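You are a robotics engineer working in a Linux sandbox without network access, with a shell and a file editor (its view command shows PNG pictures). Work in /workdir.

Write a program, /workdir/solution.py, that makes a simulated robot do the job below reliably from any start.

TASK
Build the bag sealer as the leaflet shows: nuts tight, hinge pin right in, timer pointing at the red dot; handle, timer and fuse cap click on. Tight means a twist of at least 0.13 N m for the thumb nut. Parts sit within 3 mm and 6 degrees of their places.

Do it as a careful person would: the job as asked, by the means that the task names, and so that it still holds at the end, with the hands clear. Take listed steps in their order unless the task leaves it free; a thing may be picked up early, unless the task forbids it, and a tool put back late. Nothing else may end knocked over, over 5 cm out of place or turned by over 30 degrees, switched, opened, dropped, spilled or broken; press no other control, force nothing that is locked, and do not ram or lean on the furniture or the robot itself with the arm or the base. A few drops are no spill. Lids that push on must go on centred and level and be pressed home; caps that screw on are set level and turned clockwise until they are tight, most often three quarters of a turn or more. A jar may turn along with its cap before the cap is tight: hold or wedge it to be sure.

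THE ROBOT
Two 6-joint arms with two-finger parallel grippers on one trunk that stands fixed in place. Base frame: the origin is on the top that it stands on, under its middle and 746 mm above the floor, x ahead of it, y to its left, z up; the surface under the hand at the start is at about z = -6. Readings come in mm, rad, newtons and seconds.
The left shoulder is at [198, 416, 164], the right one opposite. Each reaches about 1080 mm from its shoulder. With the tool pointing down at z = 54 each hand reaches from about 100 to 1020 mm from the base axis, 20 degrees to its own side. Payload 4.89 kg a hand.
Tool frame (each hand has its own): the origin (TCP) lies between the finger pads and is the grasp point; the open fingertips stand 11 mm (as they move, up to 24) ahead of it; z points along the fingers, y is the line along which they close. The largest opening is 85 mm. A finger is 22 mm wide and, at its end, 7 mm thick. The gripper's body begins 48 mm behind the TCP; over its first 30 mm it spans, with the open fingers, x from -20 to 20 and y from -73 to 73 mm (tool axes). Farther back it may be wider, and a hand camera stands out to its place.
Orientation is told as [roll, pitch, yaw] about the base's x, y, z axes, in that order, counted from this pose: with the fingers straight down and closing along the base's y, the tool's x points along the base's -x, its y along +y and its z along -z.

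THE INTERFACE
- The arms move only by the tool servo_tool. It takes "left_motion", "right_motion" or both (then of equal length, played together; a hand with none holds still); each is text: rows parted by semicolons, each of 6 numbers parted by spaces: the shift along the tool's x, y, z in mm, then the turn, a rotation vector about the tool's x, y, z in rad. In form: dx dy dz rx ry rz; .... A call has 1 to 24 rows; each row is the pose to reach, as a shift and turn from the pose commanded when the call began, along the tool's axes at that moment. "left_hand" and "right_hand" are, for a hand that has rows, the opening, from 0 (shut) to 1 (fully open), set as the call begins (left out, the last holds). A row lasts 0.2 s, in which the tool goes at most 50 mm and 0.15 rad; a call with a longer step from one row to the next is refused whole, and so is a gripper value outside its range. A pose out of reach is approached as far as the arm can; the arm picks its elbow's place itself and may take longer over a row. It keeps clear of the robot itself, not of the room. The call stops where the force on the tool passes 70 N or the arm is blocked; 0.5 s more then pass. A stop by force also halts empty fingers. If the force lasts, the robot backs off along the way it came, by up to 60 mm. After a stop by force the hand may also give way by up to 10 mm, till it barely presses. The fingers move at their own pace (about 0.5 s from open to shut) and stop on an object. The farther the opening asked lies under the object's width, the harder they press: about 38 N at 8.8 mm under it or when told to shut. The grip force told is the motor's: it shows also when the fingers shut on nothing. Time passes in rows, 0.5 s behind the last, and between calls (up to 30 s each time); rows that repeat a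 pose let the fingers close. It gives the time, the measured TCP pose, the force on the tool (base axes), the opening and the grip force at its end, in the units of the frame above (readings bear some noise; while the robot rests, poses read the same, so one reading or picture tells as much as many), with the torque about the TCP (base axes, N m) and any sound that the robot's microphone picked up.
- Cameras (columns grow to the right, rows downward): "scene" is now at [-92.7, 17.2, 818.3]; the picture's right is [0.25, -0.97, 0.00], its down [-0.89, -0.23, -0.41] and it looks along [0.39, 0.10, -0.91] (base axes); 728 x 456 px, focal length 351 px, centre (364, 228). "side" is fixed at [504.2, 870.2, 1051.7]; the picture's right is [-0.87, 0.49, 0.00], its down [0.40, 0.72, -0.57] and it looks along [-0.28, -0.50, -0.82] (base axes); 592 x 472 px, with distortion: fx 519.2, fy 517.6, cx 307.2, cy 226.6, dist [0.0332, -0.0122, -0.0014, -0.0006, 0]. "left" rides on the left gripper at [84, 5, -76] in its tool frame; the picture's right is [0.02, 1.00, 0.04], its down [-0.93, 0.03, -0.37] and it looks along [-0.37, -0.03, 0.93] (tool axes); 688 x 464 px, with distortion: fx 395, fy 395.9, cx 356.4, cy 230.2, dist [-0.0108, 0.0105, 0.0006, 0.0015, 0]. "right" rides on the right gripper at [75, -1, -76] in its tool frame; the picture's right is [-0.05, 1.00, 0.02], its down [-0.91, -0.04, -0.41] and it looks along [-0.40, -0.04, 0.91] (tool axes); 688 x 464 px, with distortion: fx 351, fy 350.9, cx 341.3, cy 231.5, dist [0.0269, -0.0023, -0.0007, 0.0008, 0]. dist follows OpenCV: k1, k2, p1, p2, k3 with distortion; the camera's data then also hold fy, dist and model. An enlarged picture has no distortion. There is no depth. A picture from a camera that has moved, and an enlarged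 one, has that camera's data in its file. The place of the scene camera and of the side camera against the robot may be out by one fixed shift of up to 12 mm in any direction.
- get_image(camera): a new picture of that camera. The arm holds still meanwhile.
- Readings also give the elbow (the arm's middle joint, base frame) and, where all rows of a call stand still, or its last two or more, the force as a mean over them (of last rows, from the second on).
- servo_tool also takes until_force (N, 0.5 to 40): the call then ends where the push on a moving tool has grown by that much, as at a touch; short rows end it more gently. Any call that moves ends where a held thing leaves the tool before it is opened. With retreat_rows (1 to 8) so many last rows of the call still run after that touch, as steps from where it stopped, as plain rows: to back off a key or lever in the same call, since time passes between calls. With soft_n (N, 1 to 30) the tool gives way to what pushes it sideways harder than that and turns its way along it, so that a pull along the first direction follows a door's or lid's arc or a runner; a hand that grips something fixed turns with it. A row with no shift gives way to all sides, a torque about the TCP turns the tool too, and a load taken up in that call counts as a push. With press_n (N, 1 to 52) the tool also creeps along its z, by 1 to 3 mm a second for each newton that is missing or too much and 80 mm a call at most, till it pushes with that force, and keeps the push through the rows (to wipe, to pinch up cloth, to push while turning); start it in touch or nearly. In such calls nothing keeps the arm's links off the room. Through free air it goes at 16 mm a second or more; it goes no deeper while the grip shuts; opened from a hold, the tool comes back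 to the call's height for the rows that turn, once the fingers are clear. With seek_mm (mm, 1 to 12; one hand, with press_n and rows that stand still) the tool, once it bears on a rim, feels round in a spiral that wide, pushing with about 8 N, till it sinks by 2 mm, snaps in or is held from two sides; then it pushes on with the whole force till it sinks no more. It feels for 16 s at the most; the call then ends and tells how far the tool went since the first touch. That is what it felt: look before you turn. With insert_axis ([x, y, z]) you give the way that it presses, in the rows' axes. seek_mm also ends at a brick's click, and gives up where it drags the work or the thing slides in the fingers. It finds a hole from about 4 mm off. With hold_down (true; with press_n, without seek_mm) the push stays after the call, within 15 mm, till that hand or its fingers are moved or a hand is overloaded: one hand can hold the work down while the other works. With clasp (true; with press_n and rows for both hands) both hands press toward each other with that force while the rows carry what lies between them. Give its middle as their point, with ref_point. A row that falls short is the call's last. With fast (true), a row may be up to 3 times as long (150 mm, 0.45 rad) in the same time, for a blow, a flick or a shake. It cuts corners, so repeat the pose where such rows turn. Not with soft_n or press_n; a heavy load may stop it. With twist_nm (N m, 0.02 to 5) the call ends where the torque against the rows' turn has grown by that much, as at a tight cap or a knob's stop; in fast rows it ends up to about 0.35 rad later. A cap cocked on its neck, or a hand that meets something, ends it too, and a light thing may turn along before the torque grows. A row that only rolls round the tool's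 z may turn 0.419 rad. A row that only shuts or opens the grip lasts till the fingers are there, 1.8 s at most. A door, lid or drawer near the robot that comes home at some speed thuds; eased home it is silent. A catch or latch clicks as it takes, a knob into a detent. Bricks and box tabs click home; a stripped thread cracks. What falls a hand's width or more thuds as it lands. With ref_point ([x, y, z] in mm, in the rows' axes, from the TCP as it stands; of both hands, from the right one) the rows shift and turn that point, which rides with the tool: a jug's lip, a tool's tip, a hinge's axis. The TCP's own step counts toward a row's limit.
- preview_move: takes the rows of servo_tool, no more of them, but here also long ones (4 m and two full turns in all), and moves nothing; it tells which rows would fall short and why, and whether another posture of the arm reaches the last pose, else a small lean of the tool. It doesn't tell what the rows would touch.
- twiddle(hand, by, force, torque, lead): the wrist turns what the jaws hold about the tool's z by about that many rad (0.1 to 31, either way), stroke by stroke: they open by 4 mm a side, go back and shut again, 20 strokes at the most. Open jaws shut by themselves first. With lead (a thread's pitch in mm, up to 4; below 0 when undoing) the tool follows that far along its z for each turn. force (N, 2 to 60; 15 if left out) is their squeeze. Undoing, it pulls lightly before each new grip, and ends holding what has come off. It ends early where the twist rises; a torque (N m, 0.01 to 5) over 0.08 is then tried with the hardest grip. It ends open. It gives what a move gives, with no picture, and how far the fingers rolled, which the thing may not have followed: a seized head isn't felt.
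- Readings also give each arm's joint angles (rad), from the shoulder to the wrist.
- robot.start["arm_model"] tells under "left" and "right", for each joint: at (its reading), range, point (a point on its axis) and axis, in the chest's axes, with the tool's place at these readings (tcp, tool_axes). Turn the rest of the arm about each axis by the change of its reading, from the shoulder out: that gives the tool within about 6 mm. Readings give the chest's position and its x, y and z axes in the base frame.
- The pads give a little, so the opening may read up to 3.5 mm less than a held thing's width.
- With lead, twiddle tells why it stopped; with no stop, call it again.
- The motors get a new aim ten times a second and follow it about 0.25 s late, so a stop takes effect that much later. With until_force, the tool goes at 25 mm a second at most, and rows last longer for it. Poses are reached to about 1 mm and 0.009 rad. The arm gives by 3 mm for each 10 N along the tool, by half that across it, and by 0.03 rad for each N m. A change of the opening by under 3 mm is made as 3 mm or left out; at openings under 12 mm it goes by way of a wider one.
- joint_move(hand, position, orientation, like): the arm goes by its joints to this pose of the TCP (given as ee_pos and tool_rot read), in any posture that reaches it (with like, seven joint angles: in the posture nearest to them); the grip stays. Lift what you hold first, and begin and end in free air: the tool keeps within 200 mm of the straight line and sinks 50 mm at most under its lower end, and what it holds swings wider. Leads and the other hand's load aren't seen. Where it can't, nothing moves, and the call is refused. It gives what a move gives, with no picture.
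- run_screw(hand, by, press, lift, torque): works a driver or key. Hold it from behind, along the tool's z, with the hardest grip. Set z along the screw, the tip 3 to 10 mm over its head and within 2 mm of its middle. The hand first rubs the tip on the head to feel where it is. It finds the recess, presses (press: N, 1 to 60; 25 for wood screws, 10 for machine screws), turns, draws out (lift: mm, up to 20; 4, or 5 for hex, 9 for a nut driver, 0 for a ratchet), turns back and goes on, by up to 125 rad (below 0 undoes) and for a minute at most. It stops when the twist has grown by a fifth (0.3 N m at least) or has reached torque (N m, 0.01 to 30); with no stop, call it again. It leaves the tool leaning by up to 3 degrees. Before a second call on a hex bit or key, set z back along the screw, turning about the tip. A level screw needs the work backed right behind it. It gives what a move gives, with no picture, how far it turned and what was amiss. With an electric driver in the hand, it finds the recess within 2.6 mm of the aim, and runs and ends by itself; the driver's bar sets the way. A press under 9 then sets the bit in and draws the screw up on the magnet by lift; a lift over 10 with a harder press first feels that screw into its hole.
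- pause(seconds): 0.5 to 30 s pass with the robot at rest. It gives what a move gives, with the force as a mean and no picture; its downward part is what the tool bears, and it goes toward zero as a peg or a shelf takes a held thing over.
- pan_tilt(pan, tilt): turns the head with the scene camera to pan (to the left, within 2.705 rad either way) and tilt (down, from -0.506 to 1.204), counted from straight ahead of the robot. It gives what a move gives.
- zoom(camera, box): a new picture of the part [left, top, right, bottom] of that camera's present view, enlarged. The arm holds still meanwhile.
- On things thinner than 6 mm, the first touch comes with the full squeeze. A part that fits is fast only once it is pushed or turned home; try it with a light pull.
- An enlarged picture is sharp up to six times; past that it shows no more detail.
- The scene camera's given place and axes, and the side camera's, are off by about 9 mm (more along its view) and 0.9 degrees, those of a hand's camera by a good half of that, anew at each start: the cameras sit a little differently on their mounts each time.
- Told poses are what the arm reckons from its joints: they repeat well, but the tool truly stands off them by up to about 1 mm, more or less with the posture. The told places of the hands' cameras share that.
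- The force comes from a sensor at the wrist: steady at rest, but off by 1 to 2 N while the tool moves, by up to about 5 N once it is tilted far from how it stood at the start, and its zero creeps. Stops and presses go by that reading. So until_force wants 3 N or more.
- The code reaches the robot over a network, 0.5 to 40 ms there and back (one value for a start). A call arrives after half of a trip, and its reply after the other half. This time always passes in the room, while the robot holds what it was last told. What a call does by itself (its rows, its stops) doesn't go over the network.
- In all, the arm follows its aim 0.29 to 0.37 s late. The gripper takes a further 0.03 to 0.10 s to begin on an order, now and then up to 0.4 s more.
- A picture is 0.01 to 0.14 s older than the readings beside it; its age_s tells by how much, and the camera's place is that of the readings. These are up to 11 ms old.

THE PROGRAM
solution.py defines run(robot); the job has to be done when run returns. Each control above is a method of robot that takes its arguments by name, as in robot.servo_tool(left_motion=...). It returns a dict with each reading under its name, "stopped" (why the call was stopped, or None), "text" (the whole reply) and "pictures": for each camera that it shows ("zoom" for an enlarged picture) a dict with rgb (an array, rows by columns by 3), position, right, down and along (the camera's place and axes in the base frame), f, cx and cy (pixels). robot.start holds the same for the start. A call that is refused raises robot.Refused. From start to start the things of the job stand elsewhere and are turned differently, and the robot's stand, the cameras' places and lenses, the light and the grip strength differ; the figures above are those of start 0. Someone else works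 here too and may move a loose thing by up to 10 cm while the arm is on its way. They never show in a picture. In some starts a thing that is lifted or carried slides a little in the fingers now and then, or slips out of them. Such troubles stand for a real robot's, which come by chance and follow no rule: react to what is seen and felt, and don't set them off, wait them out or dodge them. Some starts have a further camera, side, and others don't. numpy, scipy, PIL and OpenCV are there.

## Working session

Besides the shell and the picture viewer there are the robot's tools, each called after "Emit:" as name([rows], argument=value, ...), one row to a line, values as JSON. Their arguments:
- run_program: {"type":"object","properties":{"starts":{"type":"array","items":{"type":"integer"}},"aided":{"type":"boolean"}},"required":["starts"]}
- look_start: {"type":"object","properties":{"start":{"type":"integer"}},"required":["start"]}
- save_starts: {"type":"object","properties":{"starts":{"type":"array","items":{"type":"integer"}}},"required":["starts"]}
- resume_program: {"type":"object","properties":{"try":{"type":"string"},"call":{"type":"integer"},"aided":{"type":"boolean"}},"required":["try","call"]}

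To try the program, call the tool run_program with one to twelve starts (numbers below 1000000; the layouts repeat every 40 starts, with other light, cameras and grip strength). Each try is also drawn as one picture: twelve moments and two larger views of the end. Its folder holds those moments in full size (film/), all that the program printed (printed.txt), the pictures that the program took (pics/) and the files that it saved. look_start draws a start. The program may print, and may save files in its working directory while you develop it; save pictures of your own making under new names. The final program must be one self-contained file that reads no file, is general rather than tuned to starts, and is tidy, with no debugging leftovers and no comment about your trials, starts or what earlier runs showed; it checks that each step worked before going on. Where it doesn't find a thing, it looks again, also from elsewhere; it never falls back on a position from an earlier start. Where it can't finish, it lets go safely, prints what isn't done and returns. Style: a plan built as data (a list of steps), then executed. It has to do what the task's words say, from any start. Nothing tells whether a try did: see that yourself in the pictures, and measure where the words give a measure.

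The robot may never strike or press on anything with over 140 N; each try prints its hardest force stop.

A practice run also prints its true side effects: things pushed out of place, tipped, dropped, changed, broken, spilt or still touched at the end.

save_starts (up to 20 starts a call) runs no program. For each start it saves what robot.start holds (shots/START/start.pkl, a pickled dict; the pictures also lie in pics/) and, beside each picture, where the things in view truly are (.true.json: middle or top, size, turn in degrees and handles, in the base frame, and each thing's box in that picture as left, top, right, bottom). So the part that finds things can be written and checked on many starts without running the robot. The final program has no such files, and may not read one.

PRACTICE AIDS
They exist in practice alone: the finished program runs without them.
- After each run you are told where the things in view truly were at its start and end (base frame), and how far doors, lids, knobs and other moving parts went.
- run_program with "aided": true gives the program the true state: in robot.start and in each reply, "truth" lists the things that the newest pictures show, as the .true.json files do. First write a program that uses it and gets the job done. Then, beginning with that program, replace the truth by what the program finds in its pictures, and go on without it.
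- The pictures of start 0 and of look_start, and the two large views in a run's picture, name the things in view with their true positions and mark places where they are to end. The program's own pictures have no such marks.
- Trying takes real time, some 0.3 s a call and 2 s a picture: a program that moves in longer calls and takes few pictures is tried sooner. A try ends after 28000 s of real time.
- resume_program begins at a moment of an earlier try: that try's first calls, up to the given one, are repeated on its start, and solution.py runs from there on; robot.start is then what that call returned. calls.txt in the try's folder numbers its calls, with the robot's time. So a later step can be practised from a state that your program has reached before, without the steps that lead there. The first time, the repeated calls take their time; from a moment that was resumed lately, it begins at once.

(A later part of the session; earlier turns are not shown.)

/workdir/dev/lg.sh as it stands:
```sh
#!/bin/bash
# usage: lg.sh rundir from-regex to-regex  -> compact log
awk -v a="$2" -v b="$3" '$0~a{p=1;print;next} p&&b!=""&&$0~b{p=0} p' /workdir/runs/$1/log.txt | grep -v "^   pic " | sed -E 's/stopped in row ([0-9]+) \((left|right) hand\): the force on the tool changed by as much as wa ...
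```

Emit:
run_program(starts=[575,576,565,574,567,560,543,556])

```text
start 575: the program ran to its end; ended at 1807 s after 970 calls; force stops 0; side effects: none; picture: runs/038_start575/film.png
truly, at the start (base frame, mm): sealer body middle [327.0, -158.0, 44.0], turned -120.0 degrees; insulating bar middle [358.0, -401.0, 17.0], turned -162.0 degrees; heating strip middle [321.0, 77.0, 13.0], turned -162.0 degrees; non-stick cover middle [371.0, -478.0, 13.0], turned 23.0 degrees; clamp strip middle [293.0, 162.0, 14.0], turned -165.0 degrees; clamp strip middle [307.0, 124.0, 14.0], turned -168.0 degrees; ceramic fuse middle [269.0, 209.0, 19.0], turned 64.0 degrees; pressure arm middle [395.0, -549.0, 26.0], turned 16.0 degrees; hinge pin middle [409.0, 229.0, 10.0], turned -74.0 degrees; thumb nut middle [167.0, 143.0, 9.0], turned -76.0 degrees; thumb nut middle [197.0, 215.0, 9.0], turned 112.0 degrees; thumb nut middle [237.0, 200.0, 9.0], turned -74.0 degrees; thumb nut middle [179.0, 273.0, 0.0], turned 180.0 degrees; fuse cap middle [156.0, 7.0, 6.0], turned -15.0 degrees; timer knob middle [327.0, 290.0, 12.0], turned 135.0 degrees; arm handle middle [441.0, 292.0, 10.0], turned -116.0 degrees
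truly, at the end (base frame, mm): sealer body middle [326.0, -157.0, 44.0], turned -120.0 degrees; insulating bar middle [355.0, -146.0, 50.0], turned -120.0 degrees; heating strip middle [355.0, -146.0, 58.0], turned -120.0 degrees; non-stick cover middle [355.0, -146.0, 54.0], turned 60.0 degrees; clamp strip middle [376.0, -158.0, 55.0], turned 60.0 degrees; clamp strip middle [334.0, -134.0, 55.0], turned -120.0 degrees; ceramic fuse middle [352.0, -29.0, 66.0], turned 84.0 degrees; pressure arm middle [346.0, -162.0, 80.0], turned -120.0 degrees; hinge pin middle [279.0, -268.0, 78.0], turned -121.0 degrees; thumb nut middle [368.0, -75.0, 64.0], turned -145.0 degrees; thumb nut middle [300.0, -193.0, 64.0], turned -3.0 degrees; thumb nut middle [342.0, -217.0, 64.0], turned 172.0 degrees; thumb nut middle [410.0, -100.0, 64.0], turned 100.0 degrees; fuse cap middle [351.0, -29.0, 74.0], turned 79.0 degrees; timer knob middle [306.0, -118.0, 60.0], turned -120.0 degrees; arm handle middle [400.0, -70.0, 105.0], turned 104.0 degrees
The bag sealer is built.

start 576: the program ran to its end; ended at 2217 s after 1045 calls; force stops 0; side effects: none; picture: runs/038_start576/film.png
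truly, at the start (base frame, mm): sealer body middle [323.0, -26.0, 46.0], turned 11.0 degrees; insulating bar middle [304.0, -273.0, 20.0], turned -6.0 degrees; heating strip middle [367.0, 154.0, 16.0], turned 0.0 degrees; non-stick cover middle [295.0, -347.0, 16.0], turned -6.0 degrees; clamp strip middle [377.0, 236.0, 17.0], turned -15.0 degrees; clamp strip middle [371.0, 197.0, 17.0], turned 170.0 degrees; ceramic fuse middle [393.0, 273.0, 21.0], turned -149.0 degrees; pressure arm middle [183.0, -271.0, 27.0], turned -98.0 degrees; hinge pin middle [504.0, 249.0, 13.0], turned -99.0 degrees; thumb nut middle [195.0, 335.0, 4.0], turned -80.0 degrees; thumb nut middle [276.0, 324.0, 12.0], turned -17.0 degrees; thumb nut middle [317.0, 310.0, 12.0], turned 27.0 degrees; thumb nut middle [324.0, 383.0, 4.0], turned -145.0 degrees; fuse cap middle [427.0, 285.0, 18.0], turned 176.0 degrees; timer knob middle [515.0, 172.0, 15.0], turned -136.0 degrees; arm handle middle [378.0, 349.0, 21.0], turned -151.0 degrees
truly, at the end (base frame, mm): sealer body middle [322.0, -26.0, 46.0], turned 11.0 degrees; insulating bar middle [295.0, -13.0, 52.0], turned 11.0 degrees; heating strip middle [295.0, -12.0, 60.0], turned 11.0 degrees; non-stick cover middle [295.0, -12.0, 56.0], turned 11.0 degrees; clamp strip middle [291.0, 11.0, 57.0], turned 11.0 degrees; clamp strip middle [300.0, -35.0, 57.0], turned -169.0 degrees; ceramic fuse middle [212.0, -90.0, 68.0], turned -180.0 degrees; pressure arm middle [314.0, -9.0, 81.0], turned 12.0 degrees; hinge pin middle [433.0, 11.0, 79.0], turned 11.0 degrees; thumb nut middle [364.0, -22.0, 65.0], turned -19.0 degrees; thumb nut middle [355.0, 24.0, 65.0], turned 87.0 degrees; thumb nut middle [235.0, -48.0, 65.0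], turned 105.0 degrees; thumb nut middle [226.0, -2.0, 65.0], turned -39.0 degrees; fuse cap middle [212.0, -90.0, 75.0], turned 85.0 degrees; timer knob middle [306.0, -67.0, 62.0], turned 12.0 degrees; arm handle middle [212.0, -30.0, 105.0], turned 179.0 degrees
thumb nut: the body does not show where it stood
thumb nut: the fingers met something beside it
thumb nut: the fingers met something beside it
thumb nut: the fingers met something beside it
thumb nut: the fingers met something beside it
thumb nut: the fingers met something beside it
The bag sealer is built.

start 565: the program ran to its end; ended at 584 s after 337 calls; force stops 0; side effects: none; picture: runs/038_start565/film.png
truly, at the start (base frame, mm): sealer body middle [288.0, 37.0, 49.0], turned 171.0 degrees; insulating bar middle [229.0, -117.0, 22.0], turned 13.0 degrees; heating strip middle [376.0, 281.0, 18.0], turned -178.0 degrees; non-stick cover middle [246.0, -192.0, 18.0], turned 13.0 degrees; clamp strip middle [372.0, 370.0, 19.0], turned 11.0 degrees; clamp strip middle [369.0, 325.0, 19.0], turned -175.0 degrees; ceramic fuse middle [386.0, 417.0, 24.0], turned -71.0 degrees; pressure arm middle [261.0, -277.0, 33.0], turned 13.0 degrees; hinge pin middle [496.0, 409.0, 15.0], turned -88.0 degrees; thumb nut middle [256.0, 331.0, 14.0], turned 179.0 degrees; thumb nut middle [211.0, 467.0, 9.0], turned -122.0 degrees; thumb nut middle [339.0, 399.0, 14.0], turned 76.0 degrees; thumb nut middle [385.0, 449.0, 14.0], turned -44.0 degrees; fuse cap middle [422.0, 422.0, 20.0], turned 150.0 degrees; timer knob middle [206.0, 418.0, 8.0], turned -33.0 degrees; arm handle middle [493.0, 484.0, 24.0], turned -165.0 degrees
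truly, at the end (base frame, mm): sealer body middle [288.0, 37.0, 49.0], turned 171.0 degrees; insulating bar middle [229.0, -117.0, 22.0], turned 13.0 degrees; heating strip middle [376.0, 281.0, 18.0], turned -178.0 degrees; non-stick cover middle [246.0, -192.0, 18.0], turned 13.0 degrees; clamp strip middle [372.0, 370.0, 19.0], turned 11.0 degrees; clamp strip middle [369.0, 325.0, 19.0], turned -175.0 degrees; ceramic fuse middle [417.0, 59.0, 71.0], turned -69.0 degrees; pressure arm middle [261.0, -277.0, 33.0], turned 13.0 degrees; hinge pin middle [496.0, 409.0, 15.0], turned -88.0 degrees; thumb nut middle [256.0, 331.0, 14.0], turned 179.0 degrees; thumb nut middle [211.0, 467.0, 9.0], turned -122.0 degrees; thumb nut middle [339.0, 399.0, 14.0], turned 76.0 degrees; thumb nut middle [385.0, 449.0, 14.0], turned -44.0 degrees; fuse cap middle [417.0, 59.0, 79.0], turned -172.0 degrees; timer knob middle [206.0, 418.0, 8.0], turned -33.0 degrees; arm handle middle [493.0, 484.0, 24.0], turned -165.0 degrees
LAID ceramic fuse 0
ceramic fuse: the fingers closed to 0.0 mm, not to 5.9
ceramic fuse: the fingers closed to 0.0 mm, not to 5.9
Not done: fuse cap, timer knob, pressure arm, hinge pin, arm handle

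start 574: the program ran to its end; ended at 956 s after 383 calls; force stops 0; side effects: none; picture: runs/038_start574/film.png
truly, at the start (base frame, mm): sealer body middle [331.0, -158.0, 47.0], turned 110.0 degrees; insulating bar middle [340.0, -383.0, 19.0], turned -174.0 degrees; heating strip middle [353.0, 74.0, 16.0], turned 21.0 degrees; non-stick cover middle [317.0, -473.0, 16.0], turned -3.0 degrees; clamp strip middle [339.0, 168.0, 16.0], turned 24.0 degrees; clamp strip middle [347.0, 127.0, 16.0], turned 32.0 degrees; ceramic fuse middle [310.0, 213.0, 21.0], turned -47.0 degrees; pressure arm middle [227.0, -592.0, 27.0], turned -163.0 degrees; hinge pin middle [466.0, 216.0, 13.0], turned -82.0 degrees; thumb nut middle [223.0, 107.0, 12.0], turned 174.0 degrees; thumb nut middle [184.0, 295.0, 3.0], turned -169.0 degrees; thumb nut middle [229.0, 227.0, 12.0], turned 173.0 degrees; thumb nut middle [264.0, 250.0, 12.0], turned 157.0 degrees; fuse cap middle [328.0, 249.0, 17.0], turned 107.0 degrees; timer knob middle [368.0, 245.0, 14.0], turned -36.0 degrees; arm handle middle [489.0, 153.0, 21.0], turned -13.0 degrees
truly, at the end (base frame, mm): sealer body middle [331.0, -158.0, 47.0], turned 110.0 degrees; insulating bar middle [340.0, -383.0, 19.0], turned -174.0 degrees; heating strip middle [353.0, 74.0, 16.0], turned 21.0 degrees; non-stick cover middle [317.0, -473.0, 16.0], turned -3.0 degrees; clamp strip middle [339.0, 168.0, 16.0], turned 24.0 degrees; clamp strip middle [347.0, 127.0, 16.0], turned 32.0 degrees; ceramic fuse middle [342.0, 186.0, 9.0], turned 106.0 degrees; pressure arm middle [227.0, -592.0, 27.0], turned -163.0 degrees; hinge pin middle [466.0, 216.0, 13.0], turned -82.0 degrees; thumb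 nut middle [223.0, 107.0, 12.0], turned 174.0 degrees; thumb nut middle [184.0, 295.0, 3.0], turned -169.0 degrees; thumb nut middle [229.0, 227.0, 12.0], turned 173.0 degrees; thumb nut middle [264.0, 250.0, 12.0], turned 157.0 degrees; fuse cap middle [328.0, 249.0, 17.0], turned 107.0 degrees; timer knob middle [368.0, 245.0, 14.0], turned -36.0 degrees; arm handle middle [489.0, 153.0, 21.0], turned -13.0 degrees
LAID ceramic fuse 1
ceramic fuse: the fingers cannot get round the ceramic fuse as it lies
ceramic fuse: the fingers cannot get round the ceramic fuse as it lies
ceramic fuse: the fingers cannot get round the ceramic fuse as it lies
ceramic fuse: the fingers cannot get round the ceramic fuse as it lies
ceramic fuse: the fingers cannot get round the ceramic fuse as it lies
ceramic fuse: the fingers cannot get round the ceramic fuse as it lies
ceramic fuse: the fingers cannot get round the ceramic fuse as it lies
ceramic fuse: the fingers cannot get round the ceramic fuse as it lies
ceramic fuse: the fingers cannot get round the ceramic fuse as it lies
ceramic fuse: the fingers cannot get round the ceramic fuse as it lies
Not done: ceramic fuse, fuse cap, timer knob, pressure arm, hinge pin, arm handle

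start 567: the program ran to its end; ended at 417 s after 282 calls; force stops 0; side effects: none; picture: runs/038_start567/film.png
truly, at the start (base frame, mm): sealer body middle [228.0, -40.0, 48.0], turned -66.0 degrees; insulating bar middle [360.0, -282.0, 21.0], turned 6.0 degrees; heating strip middle [275.0, 159.0, 18.0], turned -161.0 degrees; non-stick cover middle [343.0, -351.0, 18.0], turned -4.0 degrees; clamp strip middle [260.0, 244.0, 19.0], turned 21.0 degrees; clamp strip middle [264.0, 202.0, 19.0], turned 11.0 degrees; ceramic fuse middle [253.0, 301.0, 23.0], turned -126.0 degrees; pressure arm middle [333.0, -436.0, 33.0], turned -4.0 degrees; hinge pin middle [380.0, 295.0, 15.0], turned -80.0 degrees; thumb nut middle [116.0, 181.0, 5.0], turned 91.0 degrees; thumb nut middle [127.0, 303.0, 14.0], turned -31.0 degrees; thumb nut middle [175.0, 279.0, 14.0], turned -56.0 degrees; thumb nut middle [195.0, 314.0, 14.0], turned -69.0 degrees; fuse cap middle [163.0, 323.0, 20.0], turned 57.0 degrees; timer knob middle [349.0, 327.0, 17.0], turned -69.0 degrees; arm handle middle [392.0, 384.0, 23.0], turned 41.0 degrees
truly, at the end (base frame, mm): sealer body middle [228.0, -40.0, 48.0], turned -66.0 degrees; insulating bar middle [360.0, -282.0, 21.0], turned 6.0 degrees; heating strip middle [275.0, 159.0, 18.0], turned -161.0 degrees; non-stick cover middle [343.0, -351.0, 18.0], turned -4.0 degrees; clamp strip middle [260.0, 244.0, 19.0], turned 21.0 degrees; clamp strip middle [264.0, 202.0, 19.0], turned 11.0 degrees; ceramic fuse middle [141.0, 53.0, 70.0], turned 125.0 degrees; pressure arm middle [333.0, -436.0, 33.0], turned -4.0 degrees; hinge pin middle [380.0, 295.0, 15.0], turned -80.0 degrees; thumb nut middle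 [116.0, 181.0, 5.0], turned 91.0 degrees; thumb nut middle [127.0, 303.0, 14.0], turned -31.0 degrees; thumb nut middle [175.0, 279.0, 14.0], turned -56.0 degrees; thumb nut middle [195.0, 314.0, 14.0], turned -69.0 degrees; fuse cap middle [141.0, 53.0, 77.0], turned 69.0 degrees; timer knob middle [349.0, 327.0, 17.0], turned -69.0 degrees; arm handle middle [392.0, 384.0, 23.0], turned 41.0 degrees
LAID ceramic fuse 1
Not done: fuse cap, timer knob, pressure arm, hinge pin, arm handle

start 560: the program ran to its end; ended at 496 s after 308 calls; force stops 0; side effects: none; picture: runs/038_start560/film.png
truly, at the start (base frame, mm): sealer body middle [275.0, 157.0, 42.0], turned 40.0 degrees; insulating bar middle [192.0, -113.0, 15.0], turned -6.0 degrees; heating strip middle [356.0, 377.0, 12.0], turned -172.0 degrees; non-stick cover middle [201.0, -178.0, 12.0], turned -14.0 degrees; clamp strip middle [364.0, 464.0, 12.0], turned -178.0 degrees; clamp strip middle [355.0, 419.0, 12.0], turned 5.0 degrees; ceramic fuse middle [373.0, 509.0, 17.0], turned -130.0 degrees; pressure arm middle [171.0, -275.0, 25.0], turned -6.0 degrees; hinge pin middle [487.0, 493.0, 9.0], turned -91.0 degrees; thumb nut middle [225.0, 452.0, 8.0], turned 21.0 degrees; thumb nut middle [261.0, 565.0, 8.0], turned -123.0 degrees; thumb nut middle [288.0, 538.0, 8.0], turned -158.0 degrees; thumb nut middle [249.0, 580.0, 8.0], turned 26.0 degrees; fuse cap middle [446.0, 537.0, 13.0], turned -167.0 degrees; timer knob middle [504.0, 413.0, 11.0], turned -68.0 degrees; arm handle middle [514.0, 555.0, 17.0], turned 16.0 degrees
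truly, at the end (base frame, mm): sealer body middle [275.0, 157.0, 42.0], turned 40.0 degrees; insulating bar middle [192.0, -113.0, 15.0], turned -6.0 degrees; heating strip middle [356.0, 377.0, 12.0], turned -172.0 degrees; non-stick cover middle [201.0, -178.0, 12.0], turned -14.0 degrees; clamp strip middle [364.0, 464.0, 12.0], turned -178.0 degrees; clamp strip middle [355.0, 419.0, 12.0], turned 5.0 degrees; ceramic fuse middle [209.0, 47.0, 64.0], turned 23.0 degrees; pressure arm middle [171.0, -275.0, 25.0], turned -6.0 degrees; hinge pin middle [487.0, 493.0, 9.0], turned -91.0 degrees; thumb nut middle [224.0, 452.0, 8.0], turned 21.0 degrees; thumb nut middle [261.0, 565.0, 8.0], turned -123.0 degrees; thumb nut middle [288.0, 538.0, 8.0], turned -158.0 degrees; thumb nut middle [249.0, 580.0, 8.0], turned 26.0 degrees; fuse cap middle [209.0, 47.0, 71.0], turned 123.0 degrees; timer knob middle [504.0, 413.0, 11.0], turned -68.0 degrees; arm handle middle [514.0, 555.0, 17.0], turned 16.0 degrees
lay failed the left arm has no clear way
Not done: fuse cap, timer knob, pressure arm, hinge pin, arm handle

start 543: the program ran to its end; ended at 444 s after 293 calls; force stops 0; side effects: none; picture: runs/038_start543/film.png
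truly, at the start (base frame, mm): sealer body middle [315.0, -43.0, 44.0], turned -27.0 degrees; insulating bar middle [323.0, -307.0, 17.0], turned -173.0 degrees; heating strip middle [366.0, 151.0, 14.0], turned -174.0 degrees; non-stick cover middle [332.0, -388.0, 13.0], turned 16.0 degrees; clamp strip middle [356.0, 242.0, 14.0], turned -176.0 degrees; clamp strip middle [365.0, 193.0, 14.0], turned 179.0 degrees; ceramic fuse middle [354.0, 277.0, 19.0], turned 173.0 degrees; pressure arm middle [353.0, -482.0, 24.0], turned -2.0 degrees; hinge pin middle [480.0, 285.0, 10.0], turned -84.0 degrees; thumb nut middle [233.0, 243.0, 9.0], turned 66.0 degrees; thumb nut middle [231.0, 363.0, 1.0], turned 93.0 degrees; thumb nut middle [316.0, 297.0, 9.0], turned 73.0 degrees; thumb nut middle [285.0, 322.0, 9.0], turned -32.0 degrees; fuse cap middle [256.0, 284.0, 15.0], turned -111.0 degrees; timer knob middle [460.0, 350.0, 12.0], turned 75.0 degrees; arm handle middle [487.0, 197.0, 19.0], turned 9.0 degrees
truly, at the end (base frame, mm): sealer body middle [315.0, -43.0, 44.0], turned -27.0 degrees; insulating bar middle [323.0, -307.0, 17.0], turned -173.0 degrees; heating strip middle [366.0, 151.0, 14.0], turned -174.0 degrees; non-stick cover middle [332.0, -388.0, 13.0], turned 16.0 degrees; clamp strip middle [356.0, 242.0, 14.0], turned -176.0 degrees; clamp strip middle [365.0, 193.0, 14.0], turned 179.0 degrees; ceramic fuse middle [187.0, -25.0, 66.0], turned -131.0 degrees; pressure arm middle [353.0, -482.0, 24.0], turned -2.0 degrees; hinge pin middle [480.0, 285.0, 10.0], turned -84.0 degrees; thumb nut middle [233.0, 243.0, 9.0], turned 66.0 degrees; thumb nut middle [231.0, 363.0, 1.0], turned 93.0 degrees; thumb nut middle [316.0, 297.0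, 9.0], turned 73.0 degrees; thumb nut middle [285.0, 322.0, 9.0], turned -32.0 degrees; fuse cap middle [186.0, -25.0, 73.0], turned -94.0 degrees; timer knob middle [460.0, 350.0, 12.0], turned 75.0 degrees; arm handle middle [487.0, 197.0, 19.0], turned 9.0 degrees
LAID ceramic fuse 0
Not done: fuse cap, timer knob, pressure arm, hinge pin, arm handle

start 556: the program ran to its end; ended at 509 s after 308 calls; force stops 0; side effects: none; picture: runs/038_start556/film.png
truly, at the start (base frame, mm): sealer body middle [335.0, -19.0, 45.0], turned -167.0 degrees; insulating bar middle [280.0, -201.0, 19.0], turned 168.0 degrees; heating strip middle [369.0, 223.0, 16.0], turned 179.0 degrees; non-stick cover middle [291.0, -267.0, 16.0], turned -10.0 degrees; clamp strip middle [370.0, 303.0, 16.0], turned -4.0 degrees; clamp strip middle [372.0, 258.0, 16.0], turned 174.0 degrees; ceramic fuse middle [364.0, 334.0, 21.0], turned 31.0 degrees; pressure arm middle [288.0, -406.0, 18.0], turned -13.0 degrees; hinge pin middle [500.0, 330.0, 12.0], turned -92.0 degrees; thumb nut middle [210.0, 395.0, 3.0], turned -132.0 degrees; thumb nut middle [297.0, 386.0, 11.0], turned -132.0 degrees; thumb nut middle [327.0, 358.0, 11.0], turned 164.0 degrees; thumb nut middle [362.0, 450.0, 3.0], turned 23.0 degrees; fuse cap middle [435.0, 395.0, 17.0], turned 40.0 degrees; timer knob middle [249.0, 424.0, 14.0], turned -77.0 degrees; arm handle middle [501.0, 199.0, 21.0], turned -53.0 degrees
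truly, at the end (base frame, mm): sealer body middle [335.0, -19.0, 45.0], turned -167.0 degrees; insulating bar middle [280.0, -201.0, 19.0], turned 168.0 degrees; heating strip middle [369.0, 223.0, 16.0], turned 179.0 degrees; non-stick cover middle [291.0, -267.0, 16.0], turned -10.0 degrees; clamp strip middle [370.0, 303.0, 16.0], turned -4.0 degrees; clamp strip middle [372.0, 258.0, 16.0], turned 174.0 degrees; ceramic fuse middle [441.0, 47.0, 66.0], turned 57.0 degrees; pressure arm middle [288.0, -406.0, 18.0], turned -13.0 degrees; hinge pin middle [500.0, 330.0, 12.0], turned -92.0 degrees; thumb nut middle [210.0, 395.0, 3.0], turned -132.0 degrees; thumb nut middle [297.0, 386.0, 11.0], turned -132.0 degrees; thumb nut middle [327.0, 358.0, 11.0], turned 164.0 degrees; thumb nut middle [362.0, 450.0, 3.0], turned 23.0 degrees; fuse cap middle [441.0, 47.0, 73.0], turned 102.0 degrees; timer knob middle [249.0, 424.0, 14.0], turned -77.0 degrees; arm handle middle [501.0, 199.0, 21.0], turned -53.0 degrees
LAID ceramic fuse 1
Not done: fuse cap, timer knob, pressure arm, hinge pin, arm handle
```

```bash
cd /workdir; ls; ls dev src; cat dev/mkfinal.sh; wc -l src/*.py; ls runs 2>/dev/null | tail -30
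```

```text
__pycache__
dev
old
pics
runs
shots
solution.py
src
start0
dev:
030_start555.pkl
030_start556.pkl
cal1.pkl
cal18.pkl
cal6.pkl
cal9.pkl
chk.py
dbg.py
e25.txt
ed.py
env.py
ex13.pkl
fake.py
kin.py
lg.sh
lib0.py
meas.py
mk.sh
mkfinal.sh
mont.py
pc.py
pm.py
replay.py
rs.py
st.py
sv.py
t10.py
t11.py
t12.py
t13.py
t14.py
t15.py
t16.py
t2.py
t20.py
t21.py
t22.py
t23.py
t24.py
t25.py
t26.py
t27.py
t28.py
t29.py
t3.py
t30.py
t31.py
t32.py
t33.py
t34.py
t35.py
t36.py
t37.py
t38.py
t39.py
t4.py
t40.py
t41.py
t42.py
t43.py
t44.py
t45.py
t46.py
t47.py
t48.py
t49.py
t5.py
t50.py
t51.py
t52.py
t53.py
t54.py
t55.py
t56.py
t57.py
t58.py
t59.py
t6.py
t60.py
t61.py
t62.py
t63.py
t64.py
t65.py
t66.py
t67.py
t68.py
t69.py
t7.py
t70.py
t71.py
t72.py
t73.py
t74.py
t75.py
t76.py
t77.py
t78.py
t79.py
t8.py
t9.py
truth.py
x_cal.py
x_fine.py
x_full.py
x_fuse.py
x_gather.py
x_ledge.py
x_phys.py
x_phys2.py
x_res555.py
x_short.py
x_survey.py

src:
a_geometry.py
b_shapes.py
c_views.py
d_parts.py
e_arms.py
f_rig.py
g_bench.py
h_calibrate.py
i_measure.py
i_search.py
j_grasp.py
k_fit.py
l_secure.py
y_plan.py
#!/bin/bash
cd /workdir; python3 - "${1:-solution.py}" <<'PY'
import glob,sys
parts=[''.join(l for l in open(f) if not l.rstrip().endswith('# DEV')).rstrip('\n') for f in sorted(glob.glob('src/[a-y]_*.py'))]
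open(sys.argv[1],'w').write('\n\n\n'.join(parts)+'\n')
PY
python3 -m py_compile "${1:-solution.py}"
   134 src/a_geometry.py
   127 src/b_shapes.py
   215 src/c_views.py
    75 src/d_parts.py
   133 src/e_arms.py
   347 src/f_rig.py
   208 src/g_bench.py
   156 src/h_calibrate.py
   110 src/i_measure.py
   305 src/i_search.py
   305 src/j_grasp.py
   199 src/k_fit.py
   129 src/l_secure.py
   131 src/y_plan.py
  2574 total
033_start566
033_start596
033_start636
034_start596
034_start636
034_start676
034_start716
035_start596
035_start676
035_start716
036_start567
036_start568
036_start569
036_start570
036_start571
036_start572
036_start573
036_start574
036_start575
036_start576
036_start577
036_start578
038_start543
038_start556
038_start560
038_start565
038_start567
038_start574
038_start575
038_start576
```

```bash
cd /workdir; W=170 dev/lg.sh 038_start576 'nut' 'cap' | head -60; echo ------; tail -30 runs/038_start574/printed.txt | cut -c1-200
```

```text
hint thumb nut [323.91 384.57  -2.24]
#140 t=277.8 hand=85.0 l n=7 p=[360.1,372.0,120.0] r=[0.0,0.003,3.14] F=[-0.6,-0.6,0.4] gap=85.0/0.0 
rivals [('thum', 1.0, 0.8, 119), ('thum', -1.0, 0.8, 119), ('thum', -0.3, 0.55, 120), ('thum', 0.2, 0.54, 119)]
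#142 t=283.9 l n=24 p=[354.8,359.3,110.0] r=[0.075,-0.129,1.427] F=[-0.1,-0.3,1.1] gap=85.0/0.2 
#143 t=289.4 l n=24 p=[352.5,345.0,102.5] r=[0.267,0.148,-0.255] F=[-1.0,-0.2,0.5] gap=85.0/0.2 
#144 t=294.9 l n=24 p=[354.4,327.8,99.0] r=[-0.227,0.398,-2.041] F=[-0.3,-0.8,0.4] gap=85.0/0.1 
#145 t=298.9 l n=17 p=[357.5,312.9,97.1] r=[-0.546,0.024,3.129] F=[-1.1,-0.9,0.5] gap=85.0/0.0 
rivals [('thum', 1.0, 0.79, 238), ('thum', -1.0, 0.79, 239), ('thum', -0.0, 0.45, 240), ('thum', -0.0, 0.39, 239)]
EXAMINED thumb nut -> thumb nut 0.794 0.783 238 aside 1.487 low -0.056 up [0. 0. 1.] sag 0.0 shown True 0.47 [0.78, 0.79]
ledge 261.0 15.0 [0.69 0.65 0.83]
ledge 36.0 11.0 [0.37 0.45 0.  ]
ledge 336.0 11.5 [0.   0.23 0.  ]
hint thumb nut [276.62 322.96  13.76]
#147 t=301.9 hand=85.0 l n=7 p=[277.3,308.6,141.9] r=[0.0,0.353,-2.618] F=[-0.7,-1.3,-1.0] gap=85.0/0.1 
rivals [('thum', -1.0, 0.86, 117), ('thum', 1.0, 0.86, 117), ('thum', 0.0, 0.42, 133), ('thum', -0.0, 0.41, 133)]
#149 t=304.4 l n=7 p=[274.6,246.1,116.5] r=[-0.562,0.592,-2.883] F=[-1.0,-1.1,-0.5] gap=85.0/0.0 
rivals [('thum', -1.0, 0.79, 236), ('thum', 1.0, 0.79, 236), ('thum', -0.0, 0.41, 253), ('thum', 0.0, 0.41, 254)]
EXAMINED thumb nut -> thumb nut 0.792 0.774 236 aside 1.479 low 8.183 up [ 0. -0.  1.] sag 0.0 shown True 0.47 [0.83, 0.8]
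hint thumb nut [193.26 337.34  -2.24]
#151 t=307.2 hand=85.0 l n=7 p=[209.1,264.8,126.0] r=[-0.003,0.347,-2.618] F=[-0.9,-1.0,-0.7] gap=85.0/0.0 
rivals [('thum', -1.0, 0.79, 118), ('thum', 1.0, 0.77, 118), ('thum', 0.0, 0.42, 120), ('thum', -0.0, 0.42, 121)]
#153 t=310.2 l n=9 p=[206.0,211.5,70.4] r=[-0.559,0.592,-2.88] F=[-1.3,-0.6,-0.3] gap=85.0/0.0 
rivals [('thum', -1.0, 0.8, 237), ('thum', 1.0, 0.79, 238), ('thum', -0.0, 0.46, 239), ('thum', 0.0, 0.44, 239)]
EXAMINED thumb nut -> thumb nut 0.793 0.756 238 aside 2.83 low -0.163 up [-0.  0.  1.] sag 0.0 shown True 0.47 [0.76, 0.85]
ledge 177.0 31.5 [0.21 0.3  0.  ]
ledge 294.0 10.0 [0.   0.27 0.  ]
hint thumb nut [316.05 310.88   5.76]
#155 t=313.5 hand=85.0 l n=9 p=[317.0,297.4,134.1] r=[0.0,0.347,-2.618] F=[-1.6,-1.5,-0.6] gap=85.0/0.0 
rivals [('thum', -1.0, 0.87, 117), ('thum', 1.0, 0.86, 117), ('thum', -0.0, 0.4, 121), ('thum', 0.0, 0.38, 122)]
#157 t=316.0 l n=7 p=[313.7,235.4,109.5] r=[-0.553,0.59,-2.876] F=[-1.8,-1.6,-0.1] gap=85.0/0.0 
rivals [('thum', 1.0, 0.81, 236), ('thum', -1.0, 0.8, 236), ('thum', -0.0, 0.38, 245), ('thum', -0.0, 0.37, 244)]
EXAMINED thumb nut -> thumb nut 0.808 0.792 236 aside 1.155 low 7.981 up [-0.  0.  1.] sag 0.0 shown True 0.47 [0.82, 0.8]
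hint ceramic fuse [392.16 272.84   5.76]
#159 t=319.8 hand=85.0 l n=7 p=[393.5,259.7,143.3] r=[0.002,0.349,-2.618] F=[-1.7,-1.9,-0.2] gap=85.0/0.1 
rivals [('cera', 1.0, 0.78, 111), ('cera', -1.0, 0.78, 111), ('cera', 0.0, 0.33, 111), ('cera', -0.0, 0.33, 111)]
#161 t=322.4 l n=7 p=[389.7,197.8,119.0] r=[-0.548,0.597,-2.878] F=[-1.6,-1.2,-0.3] gap=85.0/0.1 
rivals [('cera', 1.0, 0.75, 225), ('cera', -1.0, 0.75, 225), ('cera', -0.0, 0.3, 227), ('cera', -0.0, 0.29, 226)]
EXAMINED ceramic fuse -> ceramic fuse 0.751 0.742 225 aside 0.371 low 7.645 up [-0. -0.  1.] sag 0.0 shown True 0.47 [0.74, 0.78]
MISSING []
======= 0 insulating bar t 322.4 call 162 real 394
misfit [ -47.29 -281.46  -32.17  -39.73 -232.88  -32.06] [  0.01   0.04 -17.68]
misfit [ -47.29 -281.46  -32.17  -39.73 -232.88  -32.06] [  0.01   0.04 -17.68]
choice insulating bar 5.038 right 22 (array([0., 0., 3.]), array([ 0.,  0., -1.]))
#163 t=326.5 l n=12 p=[538.1,262.1,277.7] r=[-0.002,-0.002,-2.0] F=[0.1,-0.7,-0.6] gap=85.0/0.1 
#164 t=331.9 hand=60.0 r n=24 p=[325.2,-216.2,125.8] r=[-0.497,-0.002,-0.112] F=[-0.6,0.0,0.7] gap=60.1/0.0 
#167 t=333.7 r n=5 p=[303.7,-272.2,96.1] r=[0.002,0.0,-0.112] F=[0.2,0.4,0.1] gap=60.1/0.0 
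pick fit 0.864 0.799 0.56 993 [ 0.18  0.12  0.12 -0.01 -0.09 -0.03] z 16.001 sag 0.0
#171 t=335.6 hand=22.0 r n=1 p=[303.8,-272.3,52.2] r=[0.0,0.0,-0.112] F=[-0.2,0.0,0.0] gap=21.8/0.0 
#172 t=336.7 r n=2 p=[303.8,-272.3,52.3] r=[0.0,0.0,-0.112] F=[-0.1,-0.2,0.0] gap=21.8/0.0 
#173 t=337.9 until_force=4.5 r n=3 p=[304.0,-272.0,41.4] r=[0.0,0.0,-0.112] F=[0.4,-0.8,0.2] gap=21.8/0.0 
#174 t=339.4 hand=3.8 r n=3 p=[304.0,-272.0,41.4] r=[0.0,0.0,-0.112] F=[0.4,-0.7,0.4] gap=13.3/30.5 
#175 t=341.6 until_force=9 r n=4 p=[303.6,-272.2,77.3] r=[0.0,0.0,-0.112] F=[-0.2,-0.8,-0.4] gap=13.3/30.5 
#176 t=344.3 r n=10 p=[296.0,-11.0,130.0] r=[0.003,0.004,0.194] F=[0.4,0.2,-0.9] gap=13.3/30.6 
#177 t=347.2 hand=85.0 l n=9 p=[371.0,134.0,144.8] r=[0.0,-0.749,-1.962] F=[3.7,0.8,1.3] gap=85.0/0.0 
body left 0.684 2766 [-0.2   0.02 -0.22  0.02  0.09  0.01]
body right 0.726 1229 [-0.04  0.16  0.03  0.    0.   -0.01]
part 0.685 0.648 1713 [-0.16  0.72 -0.67  0.17 -0.01 -0.06] 0.0
#185 t=350.2 r n=5 p=[296.3,-12.3,86.4] r=[0.003,0.004,0.194] F=[0.7,0.1,-0.1] gap=13.3/29.9 
body left 0.736 3233 [-0.12 -0.07 -0.29  0.    0.07 -0.  ]
body right 0.702 1049 [ 0.4  -0.36  0.14  0.    0.   -0.01]
------
LAID ceramic fuse 1
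ceramic fuse: the fingers cannot get round the ceramic fuse as it lies
ceramic fuse: the fingers cannot get round the ceramic fuse as it lies
ceramic fuse: the fingers cannot get round the ceramic fuse as it lies
ceramic fuse: the fingers cannot get round the ceramic fuse as it lies
ceramic fuse: the fingers cannot get round the ceramic fuse as it lies
ceramic fuse: the fingers cannot get round the ceramic fuse as it lies
ceramic fuse: the fingers cannot get round the ceramic fuse as it lies
ceramic fuse: the fingers cannot get round the ceramic fuse as it lies
ceramic fuse: the fingers cannot get round the ceramic fuse as it lies
ceramic fuse: the fingers cannot get round the ceramic fuse as it lies
Not done: ceramic fuse, fuse cap, timer knob, pressure arm, hinge pin, arm handle
```

```bash
cd /workdir; dev/mkfinal.sh; grep -n -i "DEV\b\|log(\|pickle\|open(\|truth\|start [0-9]\|debug" solution.py | head; wc solution.py; cat src/y_plan.py
```

```text
650:    return np.log((colours[..., 0] + 8) / (colours[..., 2] + 8))
691:    pale = np.log(sample(view.tones(0.7), view.project(pairs))[..., 2] + 8)
1478:        colours = np.log(sample(view.tones(1), view.project(points)) + 8)
1498:    inner, outer = np.log(sample(view.tones(1), view.project(rims[:, seen])) + 8)
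1544:    colours, softer = (np.log(cv2.GaussianBlur(np.float32(view.rgb), (0, 0), blur) + 8) for blur in (0.7, 1.4))
1743:        changes = seen * np.float32(np.gradient(np.log(sample(view.tones(2), view.project(points)) + 8), axis=(0, 1)))
  2570  16653 129386 solution.py
# ---------------------------------------------------------------- the plan

NUT_TORQUE = 0.2        # N m; the task asks for 0.13 at least
MOST_MOVES = 40         # for one step
NOT_FOUND = "it was not found"


@dataclass(eq=False)
class Step:
    name: str
    seat: np.ndarray        # the part's pose on the body, or on the part named by on; it goes in against its z axis
    secure: object          # what makes it fast and checks it, once it is let go
    top: tuple              # where it may be pressed
    entry: float            # at this height over its seat it first meets what takes it
    safe: float             # up to this height it may be let go
    bears: float = 0.0      # at this height it stops unless it is pushed or turned
    margin: float = 4.0     # how far over the entry it is lined up
    push: float = 0.0       # N with which it is pushed on while in the fingers
    slide: float = 0.0      # how far it is slid along the body, up to a stop
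    lean: float = MOST_LEAN     # of the tool that sets it in
    on: str = None


PLAN = [
    Step("insulating bar", shift(-24, 20, 51), bed, (80, 0, 12), entry=7, safe=6.3, margin=7),
    Step("heating strip", shift(-24, 20, 63), bed, (84, 0, 1), entry=7, safe=5.8),
    Step("non-stick cover", shift(-24, 20, 58), bed, (72, 0, 7), entry=17, safe=8, margin=5),
    *[Step("clamp strip", shift(-24, y, 59), bed, (54, 0, 6), entry=16, safe=13) for y in (-5, 45)],
    *[Step("thumb nut", shift(x, y, 65), screw, (0, 0, 12), entry=10, safe=7, bears=5, lean=0.6) for x, y in STUDS],
    Step("ceramic fuse", shift(-127, -44, 58), sink, (0, 0, 32), entry=17, safe=12, bears=15, push=22),
    Step("fuse cap", shift(-127, -44, 70), click, (0, 0, 24), entry=20, safe=10, bears=9, margin=10, push=18),
    Step("timer knob", level((-24, -39, 59), PI), click, (0, 0, 17), entry=11.2, safe=7, bears=1.5, lean=0.6),
    Step("pressure arm", shift(-4.3, 20, 66), bed, (85, 0, 32), entry=36, safe=4, slide=3),
    Step("hinge pin", frame((125, 41.5, 87), EZ, -EY), drive, (0, 0, 52), entry=38, safe=12),
    Step("arm handle", shift(-111.5, 0, 32), click, (0, 0, 32), entry=12, safe=7, bears=1, push=18, on="pressure arm"),
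]


def follow_body(bench):
    """See whether the body has been shifted."""
    pose = find_body(bench, look_down(bench, place_of(bench.body)))
    log("follow body", offset(bench.body, pose) * (1, 1, 1, 57, 57, 57))  # DEV
    if norm(offset(bench.body, pose) * (1, 1, 0, 0, 0, 140)) > 3:
        bench.body = pose
        bench.refresh()


def find(bench, step):
    """A loose part of the step's kind. One that has fallen right into its place counts as set in."""
    if bench.missing(step.name):
        follow_body(bench)
        search(bench, [step.name])
    if not bench.loose(step.name):
        corners = apply(bench.seat(step), bench.kinds[step.name].shape.corners)
        examine(bench, step.name, level((*corners.mean(0)[:2], corners[:, 2].min()), yaw_of(bench.body)))
    if not bench.loose(step.name):
        raise Trouble(NOT_FOUND)
    part = min(bench.loose(step.name), key=lambda part: misfit(bench, part, step)[0])
    aside, high, angles = misfit(bench, part, step)
    if aside < 3 and high < step.safe + 1 and norm(angles) < 0.1:
        bench.put(part, bench.pose(part), "body")
    return part


def note_losses(bench):
    for hand in HANDS:
        if bench.held(hand) and not bench.rig.holds(hand):
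            bench.forget(bench.held(hand))


def recover(bench, troubles):
    """Note what has been lost from the fingers; when troubles keep coming, begin afresh from waiting postures."""
    note_losses(bench)
    for hand in HANDS * (troubles > 1):
        with suppress(Trouble):
            bench.rig.withdraw(hand)
        note_losses(bench)


def carry_out(bench, step):
    """Do whatever the state of the step's part calls for next, till it is fast; tells whether that was reached."""
    part, troubles = None, []
    bench.rig.clicks = 0
    for _ in range(MOST_MOVES):
        try:
            stray = next((held for held in map(bench.held, HANDS) if held and held is not part), None)
            if stray:
                set_down(bench, stray)
            elif part not in bench.parts:
                part = find(bench, step)
            elif part.carrier == "table":
                fetch(bench, part, step)
            elif part.carrier in HANDS:
                deliver(bench, part, step)
            else:
                step.secure(bench, part, step)
                return True
        except Trouble as trouble:
            print(f"{step.name}: {trouble}")
            troubles.append(str(trouble))
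            recover(bench, len(troubles))
            if troubles.count(troubles[-1]) > 9 or troubles.count(NOT_FOUND) > 2:
                break
    return False


def clear_hands(rig, bench):
    """Lay down whatever is still held, and take both hands away from the work."""
    for hand in HANDS:
        with suppress(Trouble):
            if bench and bench.held(hand):
                set_down(bench, bench.held(hand))
        with suppress(Trouble):
            rig.withdraw(hand)


def run(robot):
    rig, bench, steps = Rig(robot), None, list(PLAN)
    try:
        TAG[0] = "cal"  # DEV
        bench = set_up(rig)
        TAG[0] = "survey"; _G.update(body=bench.body.copy(), scale=bench.scale, table=rig.table, leaflet=rig.leaflet)  # DEV
        search(bench, LOOKS)
        bench.boards.append(rig.clutter)
        log("MISSING", [n for n in LOOKS if bench.missing(n)]); _B.append(bench)  # DEV
        while steps and carry_out(bench, steps[0]):
            steps.pop(0)
    except Exception as trouble:        # whatever ends the work, the hands are cleared
        print(f"Stopped: {trouble}")
    clear_hands(rig, bench)
    print("Not done: " + ", ".join(step.name for step in steps) if steps else "The bag sealer is built.")
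```

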